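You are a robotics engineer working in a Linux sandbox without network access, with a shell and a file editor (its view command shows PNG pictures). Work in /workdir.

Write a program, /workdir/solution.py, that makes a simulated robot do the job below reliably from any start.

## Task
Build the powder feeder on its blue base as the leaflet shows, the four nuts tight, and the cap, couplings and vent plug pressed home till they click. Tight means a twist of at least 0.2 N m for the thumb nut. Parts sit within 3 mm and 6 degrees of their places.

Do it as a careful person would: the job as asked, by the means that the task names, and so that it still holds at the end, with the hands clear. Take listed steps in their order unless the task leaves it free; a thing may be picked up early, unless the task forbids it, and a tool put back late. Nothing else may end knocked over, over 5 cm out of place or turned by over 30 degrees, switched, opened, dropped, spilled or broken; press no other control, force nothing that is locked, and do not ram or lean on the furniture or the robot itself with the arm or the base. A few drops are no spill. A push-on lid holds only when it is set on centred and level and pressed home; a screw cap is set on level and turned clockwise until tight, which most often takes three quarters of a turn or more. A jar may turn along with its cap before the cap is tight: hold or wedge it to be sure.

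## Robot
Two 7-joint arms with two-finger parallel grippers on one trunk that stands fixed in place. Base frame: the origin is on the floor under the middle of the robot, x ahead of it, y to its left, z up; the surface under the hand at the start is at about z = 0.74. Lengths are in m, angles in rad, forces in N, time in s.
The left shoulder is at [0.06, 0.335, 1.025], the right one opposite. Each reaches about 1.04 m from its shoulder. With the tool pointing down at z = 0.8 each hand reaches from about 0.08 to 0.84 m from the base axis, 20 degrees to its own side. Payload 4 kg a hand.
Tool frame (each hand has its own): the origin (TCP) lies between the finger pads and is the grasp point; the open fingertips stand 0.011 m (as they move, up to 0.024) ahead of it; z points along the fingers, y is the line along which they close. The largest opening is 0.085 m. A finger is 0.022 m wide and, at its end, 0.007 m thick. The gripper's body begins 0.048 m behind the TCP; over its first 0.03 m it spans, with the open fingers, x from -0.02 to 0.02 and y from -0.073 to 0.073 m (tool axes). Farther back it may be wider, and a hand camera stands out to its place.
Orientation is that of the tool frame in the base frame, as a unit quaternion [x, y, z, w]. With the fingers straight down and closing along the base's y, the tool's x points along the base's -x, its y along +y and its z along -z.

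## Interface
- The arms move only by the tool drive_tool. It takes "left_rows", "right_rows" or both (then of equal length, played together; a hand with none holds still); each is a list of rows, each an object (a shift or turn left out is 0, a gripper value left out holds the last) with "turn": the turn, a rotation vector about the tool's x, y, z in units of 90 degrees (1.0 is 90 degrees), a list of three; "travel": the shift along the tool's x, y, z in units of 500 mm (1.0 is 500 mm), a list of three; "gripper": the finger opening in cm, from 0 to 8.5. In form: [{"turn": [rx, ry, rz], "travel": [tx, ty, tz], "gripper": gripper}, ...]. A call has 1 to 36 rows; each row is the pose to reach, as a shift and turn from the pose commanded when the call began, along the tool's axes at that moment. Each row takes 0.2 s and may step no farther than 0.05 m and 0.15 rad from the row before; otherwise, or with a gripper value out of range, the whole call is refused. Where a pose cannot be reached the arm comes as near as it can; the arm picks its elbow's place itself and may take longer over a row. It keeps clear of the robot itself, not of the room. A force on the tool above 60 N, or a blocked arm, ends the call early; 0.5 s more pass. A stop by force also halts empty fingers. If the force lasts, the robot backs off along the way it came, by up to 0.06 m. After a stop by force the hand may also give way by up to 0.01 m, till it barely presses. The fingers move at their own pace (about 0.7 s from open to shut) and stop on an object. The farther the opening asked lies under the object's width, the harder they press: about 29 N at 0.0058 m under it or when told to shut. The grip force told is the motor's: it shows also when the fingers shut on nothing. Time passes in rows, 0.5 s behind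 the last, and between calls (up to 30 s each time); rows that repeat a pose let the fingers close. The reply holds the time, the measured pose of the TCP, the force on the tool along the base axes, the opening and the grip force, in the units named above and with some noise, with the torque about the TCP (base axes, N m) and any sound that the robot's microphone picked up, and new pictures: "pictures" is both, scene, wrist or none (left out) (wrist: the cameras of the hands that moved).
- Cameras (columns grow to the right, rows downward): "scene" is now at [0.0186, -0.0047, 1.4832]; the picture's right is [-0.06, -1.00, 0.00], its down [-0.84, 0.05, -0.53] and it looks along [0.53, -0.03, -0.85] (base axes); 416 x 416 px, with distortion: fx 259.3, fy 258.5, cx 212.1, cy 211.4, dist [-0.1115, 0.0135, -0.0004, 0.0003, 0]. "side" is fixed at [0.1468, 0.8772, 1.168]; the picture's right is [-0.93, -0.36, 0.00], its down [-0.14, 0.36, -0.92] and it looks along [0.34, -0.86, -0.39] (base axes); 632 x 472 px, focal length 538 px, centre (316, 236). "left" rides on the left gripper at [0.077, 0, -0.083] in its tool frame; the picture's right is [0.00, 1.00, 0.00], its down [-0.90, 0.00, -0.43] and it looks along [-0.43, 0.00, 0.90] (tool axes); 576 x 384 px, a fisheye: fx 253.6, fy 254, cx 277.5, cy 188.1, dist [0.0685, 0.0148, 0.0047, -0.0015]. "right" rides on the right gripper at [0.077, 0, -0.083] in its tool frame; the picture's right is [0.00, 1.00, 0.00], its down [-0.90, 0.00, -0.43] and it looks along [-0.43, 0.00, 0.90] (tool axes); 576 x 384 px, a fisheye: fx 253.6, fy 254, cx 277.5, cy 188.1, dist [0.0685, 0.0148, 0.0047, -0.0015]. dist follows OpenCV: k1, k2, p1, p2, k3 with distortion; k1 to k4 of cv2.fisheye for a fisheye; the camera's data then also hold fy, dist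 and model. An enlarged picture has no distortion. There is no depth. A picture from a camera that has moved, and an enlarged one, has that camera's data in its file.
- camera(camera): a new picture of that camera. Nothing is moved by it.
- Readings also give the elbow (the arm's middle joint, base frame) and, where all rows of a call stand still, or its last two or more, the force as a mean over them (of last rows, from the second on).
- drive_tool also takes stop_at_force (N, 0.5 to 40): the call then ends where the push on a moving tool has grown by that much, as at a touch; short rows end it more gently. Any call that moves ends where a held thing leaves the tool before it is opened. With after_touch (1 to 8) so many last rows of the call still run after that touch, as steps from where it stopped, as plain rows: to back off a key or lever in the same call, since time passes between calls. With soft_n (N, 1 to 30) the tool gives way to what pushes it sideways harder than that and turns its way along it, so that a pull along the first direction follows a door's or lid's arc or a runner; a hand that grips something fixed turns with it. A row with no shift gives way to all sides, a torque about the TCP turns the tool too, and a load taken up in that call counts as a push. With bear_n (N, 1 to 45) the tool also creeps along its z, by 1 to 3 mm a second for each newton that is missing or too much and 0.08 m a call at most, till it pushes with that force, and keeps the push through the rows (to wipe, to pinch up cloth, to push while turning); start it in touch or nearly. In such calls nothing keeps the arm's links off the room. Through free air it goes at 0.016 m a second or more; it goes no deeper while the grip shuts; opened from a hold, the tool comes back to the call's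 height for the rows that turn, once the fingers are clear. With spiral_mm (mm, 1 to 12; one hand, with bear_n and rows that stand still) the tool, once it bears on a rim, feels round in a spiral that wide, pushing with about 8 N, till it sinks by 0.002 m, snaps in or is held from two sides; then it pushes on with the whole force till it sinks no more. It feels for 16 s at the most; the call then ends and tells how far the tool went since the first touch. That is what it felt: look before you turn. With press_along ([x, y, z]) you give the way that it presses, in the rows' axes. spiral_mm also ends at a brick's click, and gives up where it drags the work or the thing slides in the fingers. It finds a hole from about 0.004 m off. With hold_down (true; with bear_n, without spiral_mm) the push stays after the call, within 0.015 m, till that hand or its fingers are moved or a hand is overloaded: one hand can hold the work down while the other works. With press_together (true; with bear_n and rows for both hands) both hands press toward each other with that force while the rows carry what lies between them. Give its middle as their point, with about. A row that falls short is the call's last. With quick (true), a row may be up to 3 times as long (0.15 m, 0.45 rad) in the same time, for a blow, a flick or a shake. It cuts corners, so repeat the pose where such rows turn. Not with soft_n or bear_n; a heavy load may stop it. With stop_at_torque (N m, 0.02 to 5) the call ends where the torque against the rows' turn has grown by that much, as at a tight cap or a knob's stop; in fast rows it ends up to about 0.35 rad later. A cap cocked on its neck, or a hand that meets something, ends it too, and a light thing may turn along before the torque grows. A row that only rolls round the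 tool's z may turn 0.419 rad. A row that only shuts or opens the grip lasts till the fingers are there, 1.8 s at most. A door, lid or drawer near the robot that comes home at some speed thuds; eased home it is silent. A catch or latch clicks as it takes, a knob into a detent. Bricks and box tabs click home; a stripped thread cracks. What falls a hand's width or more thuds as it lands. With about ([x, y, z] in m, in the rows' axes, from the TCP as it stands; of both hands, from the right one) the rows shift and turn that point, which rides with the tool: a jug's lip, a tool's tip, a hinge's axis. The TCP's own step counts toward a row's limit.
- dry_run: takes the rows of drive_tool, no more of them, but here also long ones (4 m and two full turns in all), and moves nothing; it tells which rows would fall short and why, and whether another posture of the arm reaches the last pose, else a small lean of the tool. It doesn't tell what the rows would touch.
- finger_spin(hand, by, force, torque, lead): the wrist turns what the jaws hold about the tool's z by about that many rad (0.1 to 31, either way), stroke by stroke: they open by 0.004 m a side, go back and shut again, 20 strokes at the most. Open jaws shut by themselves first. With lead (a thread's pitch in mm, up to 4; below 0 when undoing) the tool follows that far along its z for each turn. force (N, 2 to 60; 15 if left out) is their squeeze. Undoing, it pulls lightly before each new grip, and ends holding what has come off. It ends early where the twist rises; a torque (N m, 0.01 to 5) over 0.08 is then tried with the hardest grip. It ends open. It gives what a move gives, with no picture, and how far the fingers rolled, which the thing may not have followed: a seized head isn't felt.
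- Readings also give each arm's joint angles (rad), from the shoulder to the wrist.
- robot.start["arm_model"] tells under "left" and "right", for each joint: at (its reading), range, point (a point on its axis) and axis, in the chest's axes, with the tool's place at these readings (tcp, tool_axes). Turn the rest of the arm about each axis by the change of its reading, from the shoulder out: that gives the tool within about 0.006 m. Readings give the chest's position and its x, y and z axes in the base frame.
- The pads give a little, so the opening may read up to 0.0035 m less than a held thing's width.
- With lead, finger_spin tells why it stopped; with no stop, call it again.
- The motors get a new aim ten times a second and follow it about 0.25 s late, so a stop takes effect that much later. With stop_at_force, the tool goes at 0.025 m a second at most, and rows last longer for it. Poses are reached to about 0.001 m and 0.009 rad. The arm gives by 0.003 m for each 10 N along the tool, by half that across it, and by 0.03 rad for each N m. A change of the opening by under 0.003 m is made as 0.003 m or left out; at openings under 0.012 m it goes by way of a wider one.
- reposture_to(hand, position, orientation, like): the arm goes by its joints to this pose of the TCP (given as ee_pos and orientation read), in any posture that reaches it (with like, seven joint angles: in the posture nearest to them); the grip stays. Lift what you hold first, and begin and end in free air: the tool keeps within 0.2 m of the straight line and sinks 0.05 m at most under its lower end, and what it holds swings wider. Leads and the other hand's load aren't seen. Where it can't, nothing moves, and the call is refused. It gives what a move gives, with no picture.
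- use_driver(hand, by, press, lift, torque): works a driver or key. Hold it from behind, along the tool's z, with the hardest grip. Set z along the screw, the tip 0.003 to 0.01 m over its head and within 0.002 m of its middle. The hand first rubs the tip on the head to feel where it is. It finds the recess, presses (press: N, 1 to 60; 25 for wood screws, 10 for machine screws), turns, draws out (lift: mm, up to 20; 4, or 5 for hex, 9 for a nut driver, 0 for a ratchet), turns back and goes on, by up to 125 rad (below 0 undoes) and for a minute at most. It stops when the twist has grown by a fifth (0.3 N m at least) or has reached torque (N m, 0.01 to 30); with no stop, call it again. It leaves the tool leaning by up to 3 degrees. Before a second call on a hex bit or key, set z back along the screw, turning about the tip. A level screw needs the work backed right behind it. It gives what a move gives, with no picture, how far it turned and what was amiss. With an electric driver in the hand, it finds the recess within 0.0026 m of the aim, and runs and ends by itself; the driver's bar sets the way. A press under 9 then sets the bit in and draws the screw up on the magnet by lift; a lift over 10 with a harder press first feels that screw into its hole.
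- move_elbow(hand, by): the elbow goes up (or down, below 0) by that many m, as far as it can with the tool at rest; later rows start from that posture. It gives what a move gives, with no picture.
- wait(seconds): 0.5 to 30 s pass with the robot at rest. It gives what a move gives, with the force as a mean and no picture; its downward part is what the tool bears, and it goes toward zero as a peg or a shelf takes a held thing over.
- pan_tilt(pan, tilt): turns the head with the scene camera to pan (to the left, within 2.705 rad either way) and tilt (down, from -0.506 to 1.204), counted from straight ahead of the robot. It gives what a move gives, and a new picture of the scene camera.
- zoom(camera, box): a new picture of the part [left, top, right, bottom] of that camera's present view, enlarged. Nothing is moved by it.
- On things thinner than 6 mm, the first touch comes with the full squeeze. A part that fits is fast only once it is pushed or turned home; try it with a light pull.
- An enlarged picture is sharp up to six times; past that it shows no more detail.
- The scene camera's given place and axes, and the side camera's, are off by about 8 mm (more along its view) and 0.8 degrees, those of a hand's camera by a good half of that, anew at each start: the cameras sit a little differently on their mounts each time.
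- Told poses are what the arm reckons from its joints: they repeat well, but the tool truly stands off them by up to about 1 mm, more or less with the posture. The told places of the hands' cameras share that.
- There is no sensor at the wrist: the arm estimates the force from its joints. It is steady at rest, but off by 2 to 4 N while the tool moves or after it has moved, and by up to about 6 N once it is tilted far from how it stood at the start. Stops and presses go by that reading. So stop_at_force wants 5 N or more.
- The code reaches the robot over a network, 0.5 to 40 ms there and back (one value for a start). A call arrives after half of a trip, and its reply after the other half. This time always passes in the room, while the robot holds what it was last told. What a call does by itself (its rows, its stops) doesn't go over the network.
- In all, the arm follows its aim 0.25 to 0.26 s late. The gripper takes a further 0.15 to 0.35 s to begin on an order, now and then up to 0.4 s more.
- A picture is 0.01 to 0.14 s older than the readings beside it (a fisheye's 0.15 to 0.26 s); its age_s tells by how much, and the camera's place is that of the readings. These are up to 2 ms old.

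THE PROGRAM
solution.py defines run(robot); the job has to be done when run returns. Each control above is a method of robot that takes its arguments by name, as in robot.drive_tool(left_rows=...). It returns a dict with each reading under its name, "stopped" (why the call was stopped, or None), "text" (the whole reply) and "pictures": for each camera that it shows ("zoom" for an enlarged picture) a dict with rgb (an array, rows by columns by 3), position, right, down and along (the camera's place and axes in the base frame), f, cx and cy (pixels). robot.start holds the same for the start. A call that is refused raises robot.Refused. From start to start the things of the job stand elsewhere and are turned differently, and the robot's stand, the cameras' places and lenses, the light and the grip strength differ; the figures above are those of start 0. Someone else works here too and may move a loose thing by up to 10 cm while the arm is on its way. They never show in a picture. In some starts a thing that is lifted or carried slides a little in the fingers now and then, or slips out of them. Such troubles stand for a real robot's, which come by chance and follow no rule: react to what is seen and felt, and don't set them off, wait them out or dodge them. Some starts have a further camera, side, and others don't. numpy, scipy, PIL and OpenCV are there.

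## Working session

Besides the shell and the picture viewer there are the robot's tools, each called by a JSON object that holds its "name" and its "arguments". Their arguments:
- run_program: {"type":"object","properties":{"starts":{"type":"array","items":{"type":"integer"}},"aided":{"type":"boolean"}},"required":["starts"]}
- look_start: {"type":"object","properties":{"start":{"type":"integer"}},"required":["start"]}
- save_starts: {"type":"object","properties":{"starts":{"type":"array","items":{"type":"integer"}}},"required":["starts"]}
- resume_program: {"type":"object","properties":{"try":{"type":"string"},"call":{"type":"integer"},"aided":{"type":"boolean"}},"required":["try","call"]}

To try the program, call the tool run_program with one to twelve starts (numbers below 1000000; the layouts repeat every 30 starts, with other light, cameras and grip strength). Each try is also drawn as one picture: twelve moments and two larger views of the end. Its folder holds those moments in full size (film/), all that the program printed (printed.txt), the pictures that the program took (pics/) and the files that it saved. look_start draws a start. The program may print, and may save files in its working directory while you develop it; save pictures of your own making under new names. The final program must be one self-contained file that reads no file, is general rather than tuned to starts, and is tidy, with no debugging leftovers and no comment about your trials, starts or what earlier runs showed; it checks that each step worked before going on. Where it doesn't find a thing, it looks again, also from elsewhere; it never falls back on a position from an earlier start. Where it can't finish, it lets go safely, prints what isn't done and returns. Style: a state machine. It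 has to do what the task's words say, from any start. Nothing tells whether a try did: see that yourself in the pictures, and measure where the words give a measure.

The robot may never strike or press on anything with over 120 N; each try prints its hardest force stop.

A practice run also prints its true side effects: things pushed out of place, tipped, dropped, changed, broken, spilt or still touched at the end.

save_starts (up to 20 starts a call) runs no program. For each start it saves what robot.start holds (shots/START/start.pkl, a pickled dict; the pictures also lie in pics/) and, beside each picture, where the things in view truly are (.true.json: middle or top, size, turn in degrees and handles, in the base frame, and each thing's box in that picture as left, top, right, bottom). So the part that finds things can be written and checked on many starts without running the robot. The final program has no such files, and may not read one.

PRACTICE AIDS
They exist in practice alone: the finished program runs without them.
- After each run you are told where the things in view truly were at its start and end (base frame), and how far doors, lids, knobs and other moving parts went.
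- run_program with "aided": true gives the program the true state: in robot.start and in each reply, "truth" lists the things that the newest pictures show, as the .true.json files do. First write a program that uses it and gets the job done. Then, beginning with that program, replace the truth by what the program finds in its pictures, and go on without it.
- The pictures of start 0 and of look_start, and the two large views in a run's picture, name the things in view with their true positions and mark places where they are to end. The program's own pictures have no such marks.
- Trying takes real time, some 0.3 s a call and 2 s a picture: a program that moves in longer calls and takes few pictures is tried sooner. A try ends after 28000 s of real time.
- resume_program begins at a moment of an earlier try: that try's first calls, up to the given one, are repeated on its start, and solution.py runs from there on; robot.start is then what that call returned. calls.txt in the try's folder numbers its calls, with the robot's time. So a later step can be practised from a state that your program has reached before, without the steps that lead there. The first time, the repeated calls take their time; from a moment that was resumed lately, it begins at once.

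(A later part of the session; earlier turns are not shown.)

```bash
cd /workdir; cat src/50_planner.py
```

```text
# ---------------------------------------------------------------------------
# Planning
# ---------------------------------------------------------------------------


class Setback(Exception):
    """A step did not go as it should."""


class Finish(enum.Enum):
    """What is done with a part once it is on its seat."""

    PARK = enum.auto()
    SET = enum.auto()
    CLICK = enum.auto()
    RUN_DOWN = enum.auto()
    SCREW = enum.auto()


STEEPEST = {Finish.PARK: 71 * DEG, Finish.SET: 46 * DEG, Finish.CLICK: 36 * DEG}
TILTS = np.array([0, 10, -10, 18, -18, 25, -25, 30, -30, 37, -37, 45, -45, 55, 65]) * DEG
BITE, SKIM, SOCKET_DROP = 8.0, 1.5, 4.0
HOVER, BERTH, AMPLE, TALLEST_PART, FEEDER_YARD = 14.0, 14.0, 25.0, 73.0, 200.0
HOP_COST = 2.6


@dataclass(frozen=True, eq=False)
class Seat:
    """A place for a part, on a receiver or else on the table.

    The part sinks into it by entry, rests on the spot as rest tells, and is let go drop above it.
    """

    receiver: Thing
    spot: np.ndarray
    entry: float
    finish: Finish
    rest: np.ndarray = field(default_factory=frame)
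    drop: float = 0.0

    @property
    def pose(self):
        return (self.spot if self.receiver is None else self.receiver.pose @ self.spot) @ self.rest

    @property
    def goal(self):
        return raised(self.pose, self.drop)

    @property
    def mouth(self):
        return place(self.goal) + self.entry * Z

    def spun(self, angle):
        return replace(self, spot=self.spot @ turn_z(angle))


@dataclass(frozen=True, eq=False)
class Hold:
    """A part at the pose start between the fingers; held is its pose in the tool's frame."""

    width: float
    start: np.ndarray
    held: np.ndarray
    cost: float = 0.0


@dataclass(frozen=True, eq=False)
class Hop:
    """One arm's taking of a thing and putting it on a seat."""

    cost: float
    arm: Arm = None
    thing: Thing = None
    hold: Hold = None
    seat: Seat = None

    @property
    def take(self):
        return self.thing.pose @ inverse(self.hold.held)

    @property
    def put(self):
        return self.seat.goal @ inverse(self.hold.held)


def cheapest(hops):
    return min(hops, key=lambda hop: hop.cost, default=Hop(math.inf))


def grip_lines(kind, pose):
    """Each grip, the part's pose to go with it, its line's pose, and how far its two touches lie aside."""
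    for grip in kind.grips:
        spun = pose @ turn_z(grip.spin)
        yield grip, pose if kind.turns else spun, spun @ shift(0, grip.offset, grip.height), 0.0
    if abs(pose[2, 2]) > 0.7:
        return
    points = apply(pose, kind.model.corners)
    for yaw in np.arange(0, 180, 15) * DEG:
        local = apply(turn_z(-yaw), points)
        near, far = (local[side * local[:, 1] > (side * local[:, 1]).max() - 0.5].mean(0) for side in (-1, 1))
        width, aside = local[:, 1].max() - local[:, 1].min(), np.linalg.norm((far - near)[::2])
        for offset in (0, -4, 4, -8, 8) if width < WIDEST - 10 and aside < 0.4 * width else ():
            line = turn_z(yaw) @ frame((near + far) / 2 + offset * X)
            yield Grip(width, 0, 0, rough=True), pose, line, aside / 2 + abs(offset)


def holds(kind, pose, seat):
    """The ways to hold a part that keep the fingertips clear where it is and on the seat."""
    for grip, start, line, aside in grip_lines(kind, pose):
        closing, up_there = line[:3, 1], start[:3, :3] @ seat.rest[2, :3]
        if max(abs(closing[2]), abs(closing @ up_there)) > 0.15:
            continue
        if grip.rough and (seat.receiver or up_there[2] < 0.95):
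            continue
        points, tip = apply(start, kind.model.corners), fingertip(grip.width)
        floors = [(up, place(start) @ up + grip.floor - drop if start[:3, 2] @ up > 0.9
                   else (points @ up).min() + SKIM) for up, drop in ((up_there, seat.drop), (Z, 0.0))]
        for side, tilt in itertools.product((-90 * DEG, 90 * DEG), TILTS):
            tool = pointing_down(place(line), math.atan2(closing[1], closing[0]) + side, tilt) @ shift(z=BITE - tip)
            for up, floor in floors:
                lowest = (apply(tool, [(-PAD_WIDTH / 2, 0, tip), (PAD_WIDTH / 2, 0, tip)]) @ up).min()
                tool = frame(up * max(floor - lowest, 0)) @ tool
            x, _, z = apply(inverse(tool), place(line))
            bite = min(tip - z, PAD_WIDTH / 2 - abs(x) - aside)
            if bite > -1 and tool[:3, 2] @ up_there < 0:
                weak = (max(3 - bite, 0) / 2.5) ** 2 * (3 if seat.finish is Finish.CLICK else 1)
                cost = weak + 0.5 * tilt ** 2 + 0.5 * tilt ** 4 + 2 * grip.rough
                yield Hold(grip.width, start, inverse(tool) @ start, cost)


def gap_to(model, pose, points):
    """How near a shape comes to points, as far as it matters."""
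    local = apply(inverse(pose), points)
    near = np.all((local > model.low - AMPLE) & (local < model.high + AMPLE), axis=1)
    return model.distance(local[near]).min(initial=AMPLE)


class Planner:
    """Plans grips and ways among the things on the table, but for the one at hand, and any foreseen shapes."""

    def __init__(self, world, arms, shunned, thing=None, foreseen=()):
        self.world, self.arms, self.shunned, self.thing = world, arms, shunned, thing
        self.shapes, self.costs = [*world.shapes(thing), *foreseen], {}
        self.cloud = np.vstack([np.zeros((0, 3)), *(apply(pose, points) for model, pose in self.shapes
                                                    for points in (model.skin[0], model.corners))])

    # Room

    def room_at_work(self, tool, opening):
        """The room around a hand whose fingertips skim what they work on."""
        hand = hand_model(round(opening))
        corners = apply(tool, hand.corners)
        beside = self.cloud[self.cloud[:, 2] > corners[:, 2].min() - 0.5]
        return min(gap_to(hand, tool, beside), corners[hand.corners[:, 2] < -40, 2].min() - TABLE_Z - 2,
                   self.world.extent[1][0] - corners[:, 0].max())

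    def tall_points(self):
        return KDTree(self.cloud[self.cloud[:, 2] > TABLE_Z + TALLEST_PART])

    def room_for_arm(self, arm, tool):
        distances, _ = self.tall_points.query(arm.sweep(tool), distance_upper_bound=ARM_RADIUS + AMPLE)
        return min(distances.min() - ARM_RADIUS, AMPLE)

    def room_on_way(self, arm, tool, opening, floor=TABLE_Z):
        """The room around an arm, its hand and its load."""
        room = self.room_for_arm(arm, tool)
        hand = swept_hand(*sorted((round(opening), round(arm.opening))))
        for model, pose in [(hand, np.eye(4)), *([arm.load] if arm.load else [])]:
            corners = apply(tool @ pose, model.corners)
            near = self.cloud[self.cloud[:, 2] > corners[:, 2].min() - AMPLE]
            room = min(room, gap_to(model, tool @ pose, near), corners[:, 2].min() - floor,
                       self.world.extent[1][0] - corners[:, 0].max() + AMPLE)
        return room

    def opening_for(self, tool, width):
        """The opening that shares the room between the part and its neighbours."""
        return width + 2 * max((2, 3.5, 5, 7), key=lambda gap: min(gap, self.room_at_work(tool, width + 2 * gap)))

    def share_hidden(self, arm, tool, point, but=None):
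        """How much of a point's surroundings other things hide from the camera."""
        shapes = [shape for shape in self.shapes if but is None or shape[1] is not but.pose]
        return hidden(place(tool @ arm.mount), circle(point + 2 * Z, 12, 10, fewest=8)[0], shapes).mean()

    def dislike(self, arm, tool):
        """The cost of a pose at which the arm has failed before."""
        return sum(1.5 for other, pose in self.shunned if other is arm and apart(pose, tool) < 50)

    def hindrance(self, arm, tool, width, point, but=None):
        """The cost of working at a pose: for lack of room or sight, and for earlier failures."""
        key = (arm.side, round(width), *np.round(tool[:3, 3]), *np.round(20 * tool[:3, :3]).ravel())
        if key not in self.costs:
            room = min(self.room_at_work(tool, width + 4), 2 * (self.room_for_arm(arm, tool) - BERTH))
            self.costs[key] = math.inf if room < 0.8 else (
                (max(12 - room, 0) / 6) ** 2 + 2 * self.share_hidden(arm, raised(tool, 25), point, but)
                + self.dislike(arm, tool))
        return self.costs[key]

    # Hops

    def hop(self, pose, seat, bound=math.inf, in_hand=None):
        """The cheapest hop of the thing from a pose, or from the hand, to a seat."""
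        kind, best = self.thing.kind, Hop(bound)
        arms, options = ([in_hand.arm], [in_hand.hold]) if in_hand else (self.arms, list(holds(kind, pose, seat)))
        if not options:
            return Hop(math.inf)
        turns = kind.turns if seat.receiver and kind.turns else 24
        seats = [seat.spun(2 * math.pi * k / turns) for k in range(turns)]
        grasps = np.array([inverse(hold.held) for hold in options])
        takes = np.array([hold.start for hold in options]) @ grasps
        puts = np.array([seat.goal for seat in seats]) @ grasps[:, None]
        tilt = np.arccos(np.clip(-puts[..., 2, 2], -1, 1))
        tilt_cost = np.where(tilt < STEEPEST.get(seat.finish, 6 * DEG) + 5 * DEG * bool(in_hand),
                             (0.8 if seat.finish is Finish.PARK else 2.5) * tilt ** 2, np.inf)
        costs = np.array([tilt_cost + arm.effort(puts) + 0.1 * (arm.miss(arm.parked) < 20) for arm in arms])
        if not in_hand:
            costs += np.array([arm.effort(takes) + [hold.cost for hold in options] for arm in arms])[..., None]
        middle = apply(pose, kind.model.middle)
        for a, h, s in zip(*np.unravel_index(np.argsort(costs, axis=None), costs.shape)):
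            cost, width = costs[a, h, s], options[h].width
            if cost >= best.cost:
                break
            cost += 0 if in_hand else self.hindrance(arms[a], takes[h], width, middle)
            if cost < best.cost:
                cost += self.hindrance(arms[a], puts[h, s], width, seats[s].mouth, seat.receiver)
            if cost < best.cost:
                best = Hop(cost, arms[a], self.thing, options[h], seats[s])
        return best if best.arm else Hop(math.inf)

    def free_spots(self):
        """Places on the table with room for the thing, where both arms reach well."""
        free = self.world.table
        cells = np.round((self.cloud[:, :2] - GROUND[0, 0, :2]) / CELL).astype(int)
        free[tuple(np.clip(cells, 0, np.array(free.shape) - 1).T)] = False
        spare = CELL * ndimage.distance_transform_edt(free) - self.thing.kind.model.radius
        inland = CELL * ndimage.distance_transform_edt(self.world.table)
        from_feeder = np.linalg.norm((GROUND - place(self.world.base.pose))[..., :2], axis=2)
        worth = (2 * np.minimum(spare, 55) + np.minimum(inland, 130) + np.minimum(from_feeder, FEEDER_YARD)
                 - np.linalg.norm((GROUND[..., :2] - (440, 0)) * (0.7, 0.5), axis=2))
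        worth[spare < 12] = -np.inf
        spots = []
        while len(spots) < 7 and worth.max() > -np.inf:
            spots.append(GROUND[np.unravel_index(worth.argmax(), worth.shape)].astype(float))
            worth[np.linalg.norm(GROUND - spots[-1], axis=2) < 90] = -np.inf
        return spots

    def stopovers(self, pose):
        """Seats on which the thing can wait for a new grip; none on which it rests less well."""
        kind, rack = self.thing.kind, self.world.rack
        taken = [thing.middle for thing in self.world.things if thing.loose and thing is not self.thing]
        seats = [Seat(rack, socket, RACK_TOP - socket[2, 3] - SOCKET_DROP, Finish.PARK, drop=SOCKET_DROP)
                 for socket, spot in zip(kind.sockets, self.world.sockets(kind))
                 if all(np.linalg.norm((middle - place(spot))[:2]) > 25 for middle in taken)]
        rests = [rest for rest in kind.rests[kind.tippy:] if rest[2, 2] > max(pose[2, 2], -0.5) - 0.4]
        return seats + [Seat(None, level(spot), 3.0, Finish.PARK, rest) for rest in rests for spot in self.free_spots]

    def way(self, pose, seat, hops, bound=math.inf, in_hand=None):
        """The first hop of the cheapest way to a seat, with the cost of the whole way."""
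        best = self.hop(pose, seat, bound, in_hand)
        for stopover in self.stopovers(pose) if hops > 1 else ():
            left = min(best.cost, bound) - HOP_COST
            first = self.hop(pose, stopover, left, in_hand) if left > 0 else Hop(math.inf)
            if first.arm:
                rest = self.way(first.seat.pose, seat, hops - 1, left - first.cost)
                best = cheapest([best, replace(first, cost=first.cost + HOP_COST + rest.cost)])
        return best

    def aside(self, in_hand=None):
        """The cheapest hop that takes the thing to any stopover."""
        best = Hop(math.inf)
        for stopover in self.stopovers(self.thing.pose):
            best = cheapest([best, self.hop(self.thing.pose, stopover, best.cost, in_hand)])
        return best

    # Ways through the air

    def lookout(self, spot):
        """The arm and pose for a wide look at a spot of the table; None if there is none."""
        options = []
        for arm, (tilt, ahead), height in itertools.product(self.arms, ((10 * DEG, -22), (28 * DEG, 150)), (405, 470)):
            axes = pointing_down((0, 0, 0), 0, tilt)
            pose = frame((spot[0] - ahead, spot[1], TABLE_Z + height) - apply(axes, place(TOLD_MOUNT))) @ axes
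            cost = arm.effort(pose) + tilt + height / 100 + bool(arm.load) + 0.3 * (arm.outward * spot[1] < 0)
            if cost < math.inf and self.room_on_way(arm, pose, WIDEST) > BERTH:
                options.append((cost, arm, pose))
        return min(options, key=lambda option: option[0])[1:] if options else None

    def viewpoint(self, arm, tool, point, opening, but=None):
        """A pose from which the camera sees a point from another side than from the tool's pose."""
        sight, options = point - place(tool @ arm.mount), []
        for share, spin, distance in itertools.product((0, 0.5, 1), np.arange(-150, 181, 30) * DEG,
                                                       (165, 195, 230, 280, 340)):
            axes = frame(axes=(turn_z(spin) @ straightened(tool, share))[:3, :3])
            pose = frame(point - apply(axes, place(arm.mount) + distance * Z)) @ axes
            parallax = angle_between(axes[:3, 2], sight)
            options.append((0.4 * share + 0.6 * abs(spin) + distance / 120 + max(0.5 - parallax, 0) * 10, pose))
        poses = np.array([pose for _, pose in options])
        costs = np.array([cost for cost, _ in options]) + 0.5 * arm.effort(poses)
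        best, least = None, math.inf
        for cost, pose in sorted(zip(costs, poses), key=lambda option: option[0]):
            if cost < least and self.room_on_way(arm, pose, opening) > BERTH + 2:
                cost += 3 * self.share_hidden(arm, pose, point, but) + self.dislike(arm, pose)
                if cost < least:
                    best, least = pose, cost
        if best is None:
            raise Setback("there is no place to look from")
        return best

    def route(self, arm, goal, opening):
        """The lowest free way to a pose: up, across and down. It keeps ample room where it can."""
        start, goal = arm.pose, arm.within_reach(goal)
        needs = [min(BERTH, self.room_on_way(arm, end, opening) - 2.5) for end in (start, goal)]
        strain = max(1.0, arm.strain(np.array([start, goal])).max())
        roll = max(LAST_ROLL, arm.farthest_roll([start]) + 0.05)
        far = np.linalg.norm((place(goal) - place(start))[:2]) > 200
        margins = (AMPLE, TABLE_Z + far * (TALLEST_PART - BERTH)), (BERTH - 3, TABLE_Z)

        def free(first, poses, need, floor=TABLE_Z):
            return all(self.room_on_way(arm, pose, opening, floor) >= need for pose in stepped(first, poses, 14))

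        for excess, (berth, floor), height, share in itertools.product(
                (0.12, 0.7), margins, (0, 25, 55, 90, 130, 180, 240, 310), (0, 1)):
            z = height + min(start[2, 3], goal[2, 3])
            ends = [arm.within_reach(raised(end, max(z - end[2, 3], 0))) for end in (start, goal)]
            up, down = (self.leg(arm, a, b) for a, b in ((start, ends[0]), (ends[1], goal)))
            across = self.crossing(arm, ends[0], ends[1], share)
            path = up + up[-1:] + across + across[-1:] * bool(down) + down
            if (arm.strain(np.array(path)).max() < strain + excess and arm.farthest_roll(path) < roll
                    and free(ends[0], across, berth, floor) and free(start, up, needs[0])
                    and free(ends[1], down, needs[1])):
                return stepped(start, path, ROW_SHIFT + 8)
        raise Setback("there is no free way for the hand")

    def aloft(self, arm, ends):
        """Poses over two ends, high enough for a swing by the joints, and within the arm's range."""
        line = np.linspace(place(ends[0]), place(ends[1]), 5)
        near = (np.linalg.norm((self.cloud[:, None] - line)[..., :2], axis=2) < 280).any(1)
        z = self.cloud[near, 2].max(initial=TABLE_Z + 110) + 85 + (arm.load[0].high[2] if arm.load else 0)
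        found = []
        for end in ends:
            over, home = (raised(pose, max(z, end[2, 3]) - pose[2, 3]) for pose in (end, arm.parked))
            found.append(next((pose for pose in [over, *between(over, home)] if arm.strain(pose) < 0.97), home))
        return found

    @staticmethod
    def leg(arm, start, end):
        return [arm.within_reach(pose) for pose in between(start, end)] if apart(start, end) > 1 else []

    @staticmethod
    def crossing(arm, start, end, share):
        """A way that keeps the hand's roll within its range, with that share of the lean taken out."""
        a, b = straightened(start, share), straightened(end, share)
        paths = [between(start, a)[:-1] + between(a, b, extra_roll=extra)[:-1] + between(b, end)
                 for extra in (0, -2 * math.pi, 2 * math.pi)]
        return [arm.within_reach(pose) for pose in min(paths, key=arm.farthest_roll)]
```

```bash
cd /workdir; sed -n 1,330p src/60_job.py
```

```text
# ---------------------------------------------------------------------------
# The job
# ---------------------------------------------------------------------------


@dataclass(frozen=True)
class Step:
    """A part, what takes it, its place there, how far it sinks in, and how it is finished.

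    A step that only gets its part ready ends when one more hop would put the part in its place.
    """

    part: str
    receiver: str
    spot: tuple
    entry: float
    finish: Finish = Finish.SET
    only_ready: bool = False


def nut_step(corner, finish=Finish.SCREW):
    return Step("nut", "cover", (*CORNERS[corner], 10), 15, finish)


# The first nut is only run down, since alone it would lever the cover up; further rounds tighten all four.
# The vent plug is stood up while the feeder is still low, since that brings the forearm down near it.
STEPS = (
    Step("glide ring", "base", (0, 0, 35), 38),
    Step("disc", "base", (0, 0, 45), 28),
    Step("cap", "base", (0, 0, 64.4), 8.6, Finish.CLICK),
    Step("chamber ring", "base", (0, 0, 30), 22),
    Step("cover", "base", (0, 0, 82), 25),
    nut_step(0, Finish.RUN_DOWN),
    *[nut_step(corner) for corner in (1, 2, 3, 0, 2, 3, 1, 0, 2, 3)],
    Step("black shoe", "cover", (36, -4, -31), 41),
    Step("white shoe", "cover", (-36, -4, -31), 41),
    Step("yellow coupling", "cover", (17, -44, 1), 9, Finish.CLICK),
    Step("green coupling", "cover", (-17, -44, 1), 9, Finish.CLICK),
    Step("vent plug", "cover", (0, 30, 128), 9, Finish.CLICK, only_ready=True),
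    Step("funnel", "cover", (0, 30, 13), 19),
    Step("stirrer", "funnel", (0, 0, 6.4), 49.6),
    Step("sight tube", "funnel", (0, 0, 46), 33.4),
    Step("sieve", "sight tube", (0, 0, 46), 10),
    Step("lid", "sieve", (0, 0, 12), 8),
    Step("vent plug", "lid", (0, 0, 11), 9, Finish.CLICK),
)

SURVEY_SPOTS = ((408, -430), (408, -140), (790, -140), (790, -430), (408, 470), (408, 160), (790, 160), (790, 470))
MORE_SPOTS = tuple(itertools.product((330, 600, 830), (-570, -285, 10, 315, 620)))
SEEN, FEWEST_POINTS, PEEK = 0.36, 120, 42.0
SEAT_TOLERANCE, LEAN_TOLERANCE = 2.2, 4 * DEG
PITCH, THREAD_START, NUT_GAP, NUT_TORQUE = 1.25, 7.2, 0.9, 0.35
SETBACKS_PER_STEP, ROUNDS_PER_STEP = 9, 30


def feeder_before(kind, base):
    """The shapes that will stand on the base when the turn of a kind of part comes."""
    poses, shapes = {"base": base.pose}, []
    for step in itertools.takewhile(lambda step: step.part != kind.name, STEPS):
        if not step.only_ready:
            poses[step.part] = poses[step.receiver] @ frame(step.spot)
            shapes.append((KINDS[step.part].model, poses[step.part]))
    return shapes


class State(enum.Enum):
    SURVEY = enum.auto()
    CHOOSE = enum.auto()
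    LOOK_AHEAD = enum.auto()
    SEARCH = enum.auto()
    INSPECT = enum.auto()
    PICK = enum.auto()
    ALIGN = enum.auto()
    INSERT = enum.auto()
    PRESS = enum.auto()
    SCREW = enum.auto()
    RELEASE = enum.auto()
    VERIFY = enum.auto()
    RECOVER = enum.auto()
    PUT_AWAY = enum.auto()
    FINISH = enum.auto()
    DONE = enum.auto()


class Job:
    """The state machine. Each state is a method that returns the next state."""

    def __init__(self, robot):
        self.robot, self.world = robot, World()
        self.arms = [Arm(robot, side) for side in ("left", "right")]
        self.steps = list(STEPS)
        self.arm = self.hop = None
        self.views, self.shunned, self.unchecked = [], [], list(self.world.things)
        self.setbacks = self.rounds = self.searches = self.misses = 0
        self.surveyed = self.home = self.regrip = self.fell_on_seat = False

    def run(self):
        state = State.SURVEY
        while state is not State.DONE:
            try:
                state = getattr(self, state.name.lower())()
            except (Setback, self.robot.Refused) as trouble:
                print(f"Setback in {state.name.lower()}: {trouble}")
                self.setbacks += 1
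                state = State.RECOVER if self.setbacks < SETBACKS_PER_STEP + 3 else State.FINISH

    # States

    def survey(self):
        """Calibrates the hand cameras and finds everything on the table."""
        seen = []
        for arm in self.arms:
            arm.reposture(arm.parked)
        for spot in SURVEY_SPOTS:
            views = self.visit(spot)
            if views:
                seen.append((self.arm, views))
                if self.arm.mount_support < 0.85:
                    self.arm.calibrate()
        for arm in self.arms:
            own = [view for other, views in seen if other is arm for view in views]
            if not own:
                raise Setback(f"the {arm.side} hand saw nothing")
            arm.wood = wood_tint(own)
            for view in own:
                view.wood = arm.wood
                view.set_mount(arm.mount)
        stations = [Station(views) for _, views in seen]
        self.world.extent, self.world.leaflet = table_extent(stations), find_leaflet(stations)
        self.world.find_missing(stations, PLAUSIBLE)
        self.surveyed, self.setbacks = True, 0
        return State.SEARCH if self.world.missing() else State.CHOOSE

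    def choose(self):
        """Plans the next hop of the first step that is not done."""
        if not self.steps:
            return State.FINISH
        step, world = self.steps[0], self.world
        kind = KINDS[step.part]
        seat = Seat(world.named(step.receiver), frame(step.spot), step.entry, step.finish)
        loose = [thing for thing in world.things if thing.kind is kind and thing.loose]
        self.home, self.rounds = False, self.rounds + 1
        if self.rounds > ROUNDS_PER_STEP:
            raise Setback(f"the {kind.name} gets no nearer to its seat")
        if seat.receiver.lost:
            return State.SEARCH
        if self.holding():
            planner, hop = self.planner(self.hop.thing), Hop(math.inf)
            if self.hop.thing.kind is kind and not (self.regrip or step.only_ready):
                hop = planner.way(self.hop.thing.pose, seat, 2, in_hand=self.hop)
            return self.adopt(hop if hop.arm else planner.aside(self.hop), State.ALIGN)
        if self.unchecked:
            return State.LOOK_AHEAD
        if fitted := world.fitted_at(kind, seat.pose):
            return self.adopt(self.planner(fitted).hop(seat.pose, seat), State.ALIGN)
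        if not loose:
            return State.SEARCH
        hop = self.first_hop(loose, seat)
        if step.only_ready and hop.arm and hop.seat.finish is step.finish:
            return self.next_step()
        return self.adopt(hop, State.INSPECT)

    def look_ahead(self):
        """Moves those parts into the open that the growing feeder would hem in."""
        while self.unchecked and self.setbacks < 5:
            thing = self.unchecked[0]
            if thing.loose and np.linalg.norm(thing.middle - self.world.base.middle) < FEEDER_YARD:
                now = self.planner(thing).aside()
                if self.planner(thing, feeder_before(thing.kind, self.world.base)).aside().cost > now.cost + HOP_COST:
                    return self.adopt(now, State.INSPECT)
            self.unchecked.pop(0)
        self.unchecked, self.setbacks, self.rounds = [], 0, 0
        return State.CHOOSE

    def search(self):
        """Looks for what is missing: first where it was last seen, then from ever farther places."""
        world = self.world
        hints = [thing.middle[:2] for thing in world.missing() if thing.pose is not None]
        others = sorted(MORE_SPOTS + SURVEY_SPOTS,
                        key=lambda spot: np.linalg.norm(spot - hints[0]) if hints else 0)
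        least = PLAUSIBLE if self.searches else LIKELY
        self.searches += 1
        for spot in hints + others:
            if views := self.visit(spot):
                station = Station(views)
                world.review(station)
                world.find_missing([station], least)
            if not world.missing():
                self.searches = 0
                return State.CHOOSE
        if self.searches > 2:
            self.setbacks = SETBACKS_PER_STEP
        raise Setback("not found: " + ", ".join(thing.kind.name for thing in world.missing()))

    def inspect(self):
        """Takes a close look at the part that is to be picked."""
        hop, arm, thing = self.hop, self.arm, self.hop.thing
        opening = min(hop.hold.width + 14, WIDEST)
        self.go(arm, self.planner().viewpoint(arm, hop.take, thing.middle, opening, thing), opening)
        self.views = self.look_at(thing, self.grip_point())
        station, known = Station(self.views[:1]), self.world.shapes(thing)
        yaws = np.arange(-24, 25, 3) * DEG if thing.kind.turns or not thing.upright else [0]
        find = station.judge(thing.kind, self.fit(thing, self.views, lattice(6, 0.75), yaws), known)
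        if find.score < CERTAIN:
            higher = lattice((3, 3, 24), 1, (X, Y, thing.sight))
            higher = higher[higher[:, 2] > TABLE_Z - 2 - thing.heights[0]]
            other = best_find([station.follow(thing.kind, thing.middle, thing.heights[0], known),
                               station.judge(thing.kind, self.fit(thing, self.views, higher, yaws), known)])
            find = other if other.score > find.score + 0.1 else find
        if find.score < PLAUSIBLE:
            self.shunned.append((arm, arm.pose))
            self.world.doubt(thing)
            raise Setback(f"the {thing.kind.name} is not where it was")
        self.world.found(thing, find.pose)
        thing.eye = station.eye
        return State.PICK if apart(find.pose, hop.hold.start) < 35 else State.CHOOSE

    def pick(self):
        hop, arm, thing = self.hop, self.arm, self.hop.thing
        model, width = thing.kind.model, hop.hold.width
        opening = self.planner(thing).opening_for(hop.take, width)
        depth = thing.heights[1] - apply(hop.take, gripper(width).corners)[:, 2].min()
        self.travel(arm, raised(hop.take, depth + HOVER), opening)
        if not self.confirm(thing, self.grip_point()):
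            raise Setback(f"the {thing.kind.name} has moved")
        if arm.miss(raised(hop.take, depth + HOVER)) > 4:
            arm.move(raised(hop.take, depth + HOVER))
        if self.sink(hop.take, (depth + 3, 0)) > 2.5:
            self.shunned.append((arm, hop.take))
            raise Setback(f"the fingers met something at the {thing.kind.name}")
        arm.set_opening(0)
        views = arm.look(thing.middle, model.radius + 6)
        held = inverse(views[0].tool) @ thing.pose
        held[1, 3] = hop.hold.held[1, 3]
        others = self.world.shapes(thing)
        pose = polish(model, views[0].tool @ held, views, (1, 1, 0, 0, 0, thing.yaw_play), others)
        if not max(width - 4.5, 1) < arm.opening < width + 2.5:
            self.shunned.append((arm, hop.take))
            arm.set_opening(opening)
            raise Setback(f"the fingers did not close on the {thing.kind.name}")
        thing.held = True
        self.note_load(inverse(views[0].tool) @ pose)
        arm.move(raised(arm.pose, 35), step=12)
        self.check_load()
        return State.ALIGN

    def align(self):
        """Measures the part in the hand and, from two sides, the receiver; ends over the seat.

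        Where the part hides the receiver, the hand draws back to look past it.
        """
        arm, seat = self.arm, self.hop.seat
        opening = None if arm.load else min(self.hop.hold.width + 10, WIDEST)
        if seat.receiver:
            self.go(arm, self.planner().viewpoint(arm, self.hover(), seat.mouth, opening or arm.opening,
                                                  seat.receiver), opening)
            self.views = self.look_at(seat.receiver, seat.mouth)
            yaws = np.arange(-3, 3.1, 1) * DEG if seat.receiver.kind.turns else [0]
            pose = self.fit(seat.receiver, self.views, lattice(6, 0.75), yaws)
            if support(seat.receiver.kind.model, pose, self.views, self.world.shapes(seat.receiver)) < SEEN:
                self.shunned.append((arm, arm.pose))
                self.miss_receiver(seat.receiver)
                raise Setback(f"the {seat.receiver.kind.name} is not where it was")
            self.world.found(seat.receiver, pose)
        (self.travel if seat.receiver else self.go)(arm, self.hover(), opening)
        if arm.load and self.measure_load() > 5:
            return State.CHOOSE
        if seat.receiver and not self.confirm(seat.receiver, seat.mouth):
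            self.travel(arm, frame(-PEEK * unit(arm.pose[:3, 0] * [1, 1, 0])) @ raised(self.hover(), 5))
            if not self.confirm(seat.receiver, seat.mouth):
                self.shunned.append((arm, self.hop.put))
                raise Setback(f"the {seat.receiver.kind.name} is not seen well")
            self.travel(arm, self.hover())
        if arm.load:
            return State.INSERT
        return State.PRESS if seat.finish is Finish.CLICK else State.SCREW

    def insert(self):
        """Lowers the part into its seat, feeling for the hole if it does not go in."""
        arm, seat = self.arm, self.hop.seat
        enough = {Finish.PARK: 3.0, Finish.SET: 3.6, Finish.CLICK: seat.entry - 1.3}.get(seat.finish, THREAD_START + 2)
        end = {Finish.PARK: -1.5, Finish.SET: -1.0, Finish.CLICK: 0.0}.get(seat.finish, THREAD_START - 1)
        arm.clicked = False
        left = self.sink(self.hop.put, (seat.entry + 7, seat.entry + 4, seat.entry + 1.5, end))
        if left > enough:
            self.measure_load()
            left = self.sink(self.hop.put, (end,))
        if enough < left < seat.entry + 2 and seat.receiver:
            arm.press(12, spiral_mm=3)
            self.check_load()
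            left = arm.pose[2, 3] - self.hop.put[2, 3]
        if left > enough:
            self.shunned.append((arm, self.hop.put))
            self.regrip = self.setbacks % 3 == 2
            raise Setback(f"the {self.hop.thing.kind.name} stays {left:.0f} mm above its seat")
        if seat.finish in (Finish.SCREW, Finish.RUN_DOWN):
            self.let_go(raised(seat.pose, THREAD_START))
            self.hop.thing.thread_left = THREAD_START
            return State.SCREW
        return State.PRESS if seat.finish is Finish.CLICK else State.RELEASE

    def press(self):
        """Presses the part home: in the grip, or with the shut fingertips if that did not do."""
        arm, thing = self.arm, self.hop.thing
        if not arm.load:
            arm.set_opening(0)
            tip = apply(arm.pose, (np.clip(-40 * arm.pose[2, 0], -8, 8), 0, fingertip(0)))
            top = apply(thing.pose, Z * thing.kind.model.high[2])
            self.sink(frame(top - tip) @ arm.pose, (HOVER, 0))
        for force in (22, 32) if arm.load else (28, 40):
            if not arm.clicked:
                arm.press(force)
                self.check_load()
        self.home = arm.clicked or not arm.load
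        return State.RELEASE

    def screw(self):
        """Turns a nut down its stud, and on till it is tight unless it is only to be run down.

        The count of turns tells how far the nut has to go, as long as the pictures bear it out.
        """
        arm, nut, run_down = self.arm, self.hop.thing, self.hop.seat.finish is Finish.RUN_DOWN
        tight = False
        for _ in range(9):
            height = self.measure_nut()
            if abs(height - nut.thread_left) > 2.3:
                nut.thread_left = height
            if nut.thread_left < (NUT_GAP + 0.2 if run_down and not tight else SEAT_TOLERANCE if tight else -math.inf):
```

```bash
cd /workdir; sed -n 331,630p src/60_job.py
```

```text
                return State.RELEASE
            tip = Z * (3.5 + fingertip(2 * NUT.high[0]))
            self.sink(frame(place(nut.pose) + tip, straightened(arm.pose)[:3, :3]), (0,))
            if tight:
                rolled = -abs(arm.spin(-4, lead=-PITCH, force=30, torque=NUT_TORQUE + 0.2))
                arm.set_opening(40)
            else:
                wanted = (nut.thread_left - NUT_GAP) / PITCH * 2 * math.pi if run_down else 20
                rolled = arm.spin(min(wanted, 20), lead=PITCH, force=15, torque=NUT_TORQUE)
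            nut.thread_left = max(nut.thread_left - rolled / (2 * math.pi) * PITCH, 0.0)
            nut.fitted, tight = True, not tight and "torque asked" in (arm.stopped or "")
        raise Setback("a nut does not come tight")

    def release(self):
        arm, thing, finish = self.arm, self.hop.thing, self.hop.seat.finish
        if arm.load:
            self.let_go(self.hop.seat.pose)
        depth = thing.heights[1] - apply(arm.pose, gripper(arm.opening).corners)[:, 2].min()
        arm.move(raised(arm.pose, max(depth, 0) + HOVER + 4), step=12)
        if finish in (Finish.SCREW, Finish.RUN_DOWN):
            return self.next_step()
        return State.CHOOSE if finish is Finish.PARK else State.VERIFY

    def verify(self):
        """Checks that the part sits in its place, from a second place if need be."""
        arm, thing, seat = self.arm, self.hop.thing, self.hop.seat
        model, others = thing.kind.model, self.world.shapes(thing)
        views, grid = [], Z * np.arange(-1.8, seat.entry + 2, 0.6)[:, None]
        for second in (False, True):
            if second:
                self.travel(arm, self.planner().viewpoint(arm, arm.pose, thing.middle, arm.opening, thing))
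                grid = (grid[:, None] + lattice(4.5, 0.9)).reshape(-1, 3)
            views += arm.look(thing.middle, model.radius + 8)
            pose = refit(model, seat.pose, views, grid, (0.4, 0.4, 1, 0.02, 0.02, thing.yaw_play), others)
            seen, height = support(model, pose, views, others) > SEEN, pose[2, 3] - seat.pose[2, 3]
            seated = seen and abs(height) < SEAT_TOLERANCE and angle_between(pose[:3, 2], Z) < LEAN_TOLERANCE
            if seated:
                break
        thing.pose, thing.lost = seat.pose if seated else pose, not seen
        thing.fitted = seated or seen and seat.finish is Finish.CLICK and height < seat.entry - 1.3
        if not seated:
            raise Setback(f"the {thing.kind.name} does not sit in its place")
        if not self.home and seat.finish is Finish.CLICK:
            raise Setback(f"the {thing.kind.name} has not clicked")
        return self.next_step()

    def recover(self):
        """Lifts the hand clear, then tries again or gives up."""
        if self.arm:
            at_seat = self.hop and self.hop.arm is self.arm and self.near_seat()
            depth = self.hover()[2, 3] - self.arm.pose[2, 3] if at_seat else 0
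            self.arm.move(raised(self.arm.pose, max(depth, 30)), step=12)
            self.check_load()
        if self.fell_on_seat:
            self.fell_on_seat, self.home = False, self.arm.clicked
            return State.VERIFY
        if self.setbacks >= SETBACKS_PER_STEP:
            return State.PUT_AWAY if self.holding() else State.FINISH
        return State.CHOOSE if self.surveyed else State.SURVEY

    def put_away(self):
        """Sets down what the hand holds."""
        self.adopt(self.planner(self.hop.thing).aside(self.hop), None)
        self.go(self.arm, self.hover())
        self.sink(self.hop.put, (-1.5,))
        self.release()
        return State.FINISH

    def finish(self):
        for arm in self.arms:
            try:
                if arm.load:
                    self.arm = arm
                    self.sink(raised(arm.pose, TABLE_Z - arm.pose[2, 3]), (0,))
                    self.let_go(arm.pose @ arm.load[1])
                self.travel(arm, arm.parked)
            except (Setback, self.robot.Refused) as trouble:
                print(f"The {arm.side} hand stays where it is: {trouble}")
        undone = dict.fromkeys(step.part for step in self.steps)
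        print("Not done: " + ", ".join(undone) if undone else "The feeder is built.")
        return State.DONE

    # Planning

    def planner(self, thing=None, foreseen=()):
        return Planner(self.world, self.arms, self.shunned, thing, foreseen)

    def first_hop(self, things, seat):
        """The first hop toward a seat; it clears away whatever lies on the part or hems it in."""
        best = Hop(math.inf)
        for hops in (1, 2, 3):
            for thing in things if best.cost > (hops - 1) * (HOP_COST + 1.5) else ():
                extra = HOP_COST * bool(self.world.burden(thing))
                hop = self.planner(thing).way(thing.pose, seat, hops, best.cost - extra)
                best = cheapest([best, replace(hop, cost=hop.cost + extra)])
        if best.arm:
            burden = self.world.burden(best.thing)
            return self.planner(burden).aside() if burden else best
        gaps = {other: np.linalg.norm(other.middle - things[0].middle) - other.kind.model.radius
                for other in self.world.things if other.loose and other is not things[0]}
        neighbours = sorted((other for other in gaps if gaps[other] < 90), key=gaps.get)
        if not neighbours and not self.shunned:
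            self.world.doubt(things[0])
        return cheapest([self.planner(other).aside() for other in neighbours[:1]])

    def adopt(self, hop, state):
        if not hop.arm:
            self.shunned = []
            raise Setback("there is no grip for the part")
        self.hop, self.arm = hop, hop.arm
        if state is State.INSPECT:
            hop.thing.pose = hop.hold.start
        return state

    def next_step(self):
        self.steps.pop(0)
        self.setbacks, self.rounds, self.misses, self.shunned = 0, 0, 0, []
        return State.CHOOSE

    def miss_receiver(self, receiver):
        """At first the whole feeder is looked for. If that does not help, the receiver has come off it."""
        self.misses += 1
        if self.misses < 3 or not receiver.fitted or receiver is self.world.feeder:
            return self.world.lose(receiver)
        self.steps = list(itertools.dropwhile(lambda step: step.part != receiver.kind.name, STEPS))
        for thing in (self.world.named(step.part) for step in self.steps):
            thing.lost, thing.fitted = thing.lost or thing.fitted, False
        self.misses = 0

    def holding(self):
        return any(arm.load for arm in self.arms)

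    def hover(self):
        return raised(self.hop.put, self.hop.seat.entry + HOVER)

    def near_seat(self):
        return np.linalg.norm((place(self.hop.arm.pose) - place(self.hop.put))[:2]) < 15

    def grip_point(self):
        return apply(self.hop.take, Z * (fingertip(self.hop.hold.width) - BITE))

    # Moving

    def go(self, arm, goal, opening=None):
        """Takes one hand to a pose with its arm in the usual posture, and the other hand out of the way."""
        for other in self.arms:
            if other is not arm and other.miss(other.parked) > 20:
                self.travel(other, other.parked)
        self.travel(arm, goal, opening)
        if arm.twisted:
            self.untwist(arm, goal)
            self.travel(arm, goal)

    def travel(self, arm, goal, opening=None):
        goal = arm.within_reach(goal)
        for attempt in range(3):
            if attempt == 2 or attempt and arm.twisted:
                self.untwist(arm, goal)
            self.follow_route(arm, goal, opening)
            if arm.miss(goal) < 4:
                return
        self.shunned.append((arm, goal))
        raise Setback(f"the {arm.side} arm does not reach its goal")

    def follow_route(self, arm, goal, opening=None):
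        arm.drive(self.planner().route(arm, goal, max(opening or 0, arm.opening)), opening)
        self.check_load()
        if arm.stopped:
            raise Setback(f"the {arm.side} arm was stopped: {arm.stopped}")

    def untwist(self, arm, goal):
        """Rises clear of everything and swings to the usual posture over a goal."""
        start, end = self.planner().aloft(arm, (arm.pose, goal))
        self.follow_route(arm, start)
        if arm.pose[2, 3] > start[2, 3] - 15:
            arm.reposture(end)
            self.check_load()

    def sink(self, goal, heights):
        """Lowers the hand gently through heights above a pose; gives how far above it the hand ends."""
        for height in heights:
            if not self.arm.creep(raised(goal, height)):
                break
        self.check_load()
        return self.arm.pose[2, 3] - goal[2, 3]

    def note_load(self, held):
        """Records the pose of the part in the hand."""
        self.hop = replace(self.hop, hold=replace(self.hop.hold, held=held))
        self.hop.arm.load = self.hop.thing.kind.model, held

    def check_load(self):
        """Notices a part that has slipped out, and opens the fingers before they shut on something else."""
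        hop = self.hop
        if not self.holding() or hop.arm.opening > max(hop.hold.width - 5, 1):
            return
        arm, thing, over_seat = hop.arm, hop.thing, self.near_seat()
        thing.pose = arm.pose @ arm.load[1]
        thing.pose = hop.seat.pose if over_seat else raised(thing.pose, TABLE_Z - thing.heights[0])
        self.fell_on_seat = over_seat and hop.seat.finish in (Finish.SET, Finish.CLICK)
        thing.held, thing.lost, arm.load = False, not self.fell_on_seat, None
        arm.set_opening(hop.hold.width + 3)
        raise Setback(f"the {thing.kind.name} slipped out of the fingers")

    def let_go(self, pose):
        arm, thing = self.arm, self.hop.thing
        arm.set_opening(self.planner(thing).opening_for(arm.pose, self.hop.hold.width))
        thing.pose, thing.held, arm.load, self.regrip = pose, False, None, False

    # Measuring

    def visit(self, spot):
        """Four views that cover the table around a spot."""
        lookout = self.planner().lookout(spot)
        if lookout is None:
            return []
        self.arm, pose = lookout
        self.go(self.arm, pose, None if self.arm.load else WIDEST)
        return [view for dx, dy in itertools.product((-107, 107), (-100, 100))
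                for view in self.arm.look((spot[0] + dx, spot[1] + dy, TABLE_Z), 140)]

    def look_at(self, thing, point):
        """A view of a whole thing and, of a large one, a closer view around a point."""
        radius = thing.kind.model.radius
        return self.arm.look(thing.middle, radius + 10) + (self.arm.look(point, 34) if radius > 45 else [])

    def fit(self, thing, views, grid, yaws=(0,)):
        lean = 0.0 if thing.upright else 0.04
        return refit(thing.kind.model, thing.pose, views, grid, (2, 2, 2, lean, lean, thing.yaw_play),
                     self.world.shapes(thing), [Z * yaw for yaw in yaws])

    def confirm(self, thing, point):
        """Takes a thing's pose from the earlier views and new ones; False if they do not agree."""
        model, others = thing.kind.model, self.world.shapes(thing)
        sight, views = unit(point - self.views[0].eye), self.look_at(thing, point)
        if sum(len(Outline(view, model, thing.pose, others)) for view in views) < FEWEST_POINTS:
            return False
        axes = views[-1].pose[:3, :3]
        for reach in (4, 30):
            pose = self.fit(thing, self.views + views, lattice(reach, 0.6, [sight]))
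            fit = support(model, pose, views, others)
            if fit < LIKELY:
                nudged = refit(model, pose, views, lattice(1.6, 0.4, axes.T[:2]), (1, 1, 0, 0, 0, 0), others, axes=axes)
                if (nudged_fit := support(model, nudged, views, others)) > fit + 0.1:
                    pose, fit = nudged, nudged_fit
            if fit > SEEN:
                self.world.found(thing, pose)
                return True
        return False

    def measure_load(self):
        """Finds the part's pose in the hand; gives how far it has slid."""
        arm, kind, hold = self.arm, self.hop.thing.kind, self.hop.hold
        model, others = kind.model, self.world.shapes()
        views = arm.look(apply(arm.pose @ hold.held, model.middle), model.radius + 10, past_load=False)
        tool, spin = views[0].tool, 0.02 * bool(kind.turns)
        axes, pivot = tool[:3, :3], apply(tool, Z * (fingertip(hold.width) - BITE))
        pose = polish(model, tool @ hold.held, views, (0.3, 0.3, 0.1, 0.002, 0.02, spin), others, axes=axes)
        grid = lattice((8, 9), 0.8, (unit(np.cross(axes[:, 1], Z)), Z)) - 7 * Z
        angles = np.arange(-20, 20.1, min(100 / model.radius, 4))[:, None] * DEG

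        def evidence(guess):
            return support(model, guess, views, others) * len(Outline(views[0], model, guess, others)) ** 0.5

        for axis in (axes[:, 1], pose[:3, 2])[:1 + bool(kind.turns)]:
            slid = refit(model, pose, views, grid, (1, 0.3, 1, 0.002, 0.05, spin), others, angles * axis, axes, pivot)
            pose = slid if evidence(slid) > 1.2 * evidence(pose) else pose
        least = SEEN + (-0.06 if kind.paint == "clear" else 0.04)
        if self.hop.seat.finish is not Finish.PARK and support(model, pose, views, others) < least:
            self.regrip = True
            raise Setback(f"the {kind.name} does not sit well in the hand")
        self.note_load(inverse(tool) @ pose)
        return apart(hold.held, self.hop.hold.held)

    def measure_nut(self):
        """How high the nut stands over the cover."""
        nut, cover, seat = self.hop.thing, self.world.cover, self.hop.seat
        views, others = self.look_at(cover, place(seat.pose) + 10 * Z), self.world.shapes(cover)
        pose = refit(COVER, cover.pose, views, lattice(6, 0.75), (1, 1, 0, 0, 0, 0.03), others,
                     np.arange(-4, 4.1, 1)[:, None] * DEG * Z)
        if support(COVER, pose, views, others) < SEEN:
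            raise Setback("the cover is not seen well")
        self.world.found(cover, pose)
        views, others = views[-1:], self.world.shapes(nut)
        pose = refit(NUT, seat.pose, views, Z * np.arange(-4, 17, 0.5)[:, None], (0.3, 0.3, 1, 0, 0, 0), others)
        if support(NUT, pose, views, others) < SEEN - 0.06:
            if not nut.fitted:
                self.world.lose(nut)
            raise Setback("the nut is not seen on its stud")
        height = pose[2, 3] - seat.pose[2, 3]
        nut.pose = raised(seat.pose, height)
        return height


def run(robot):
    Job(robot).run()
```

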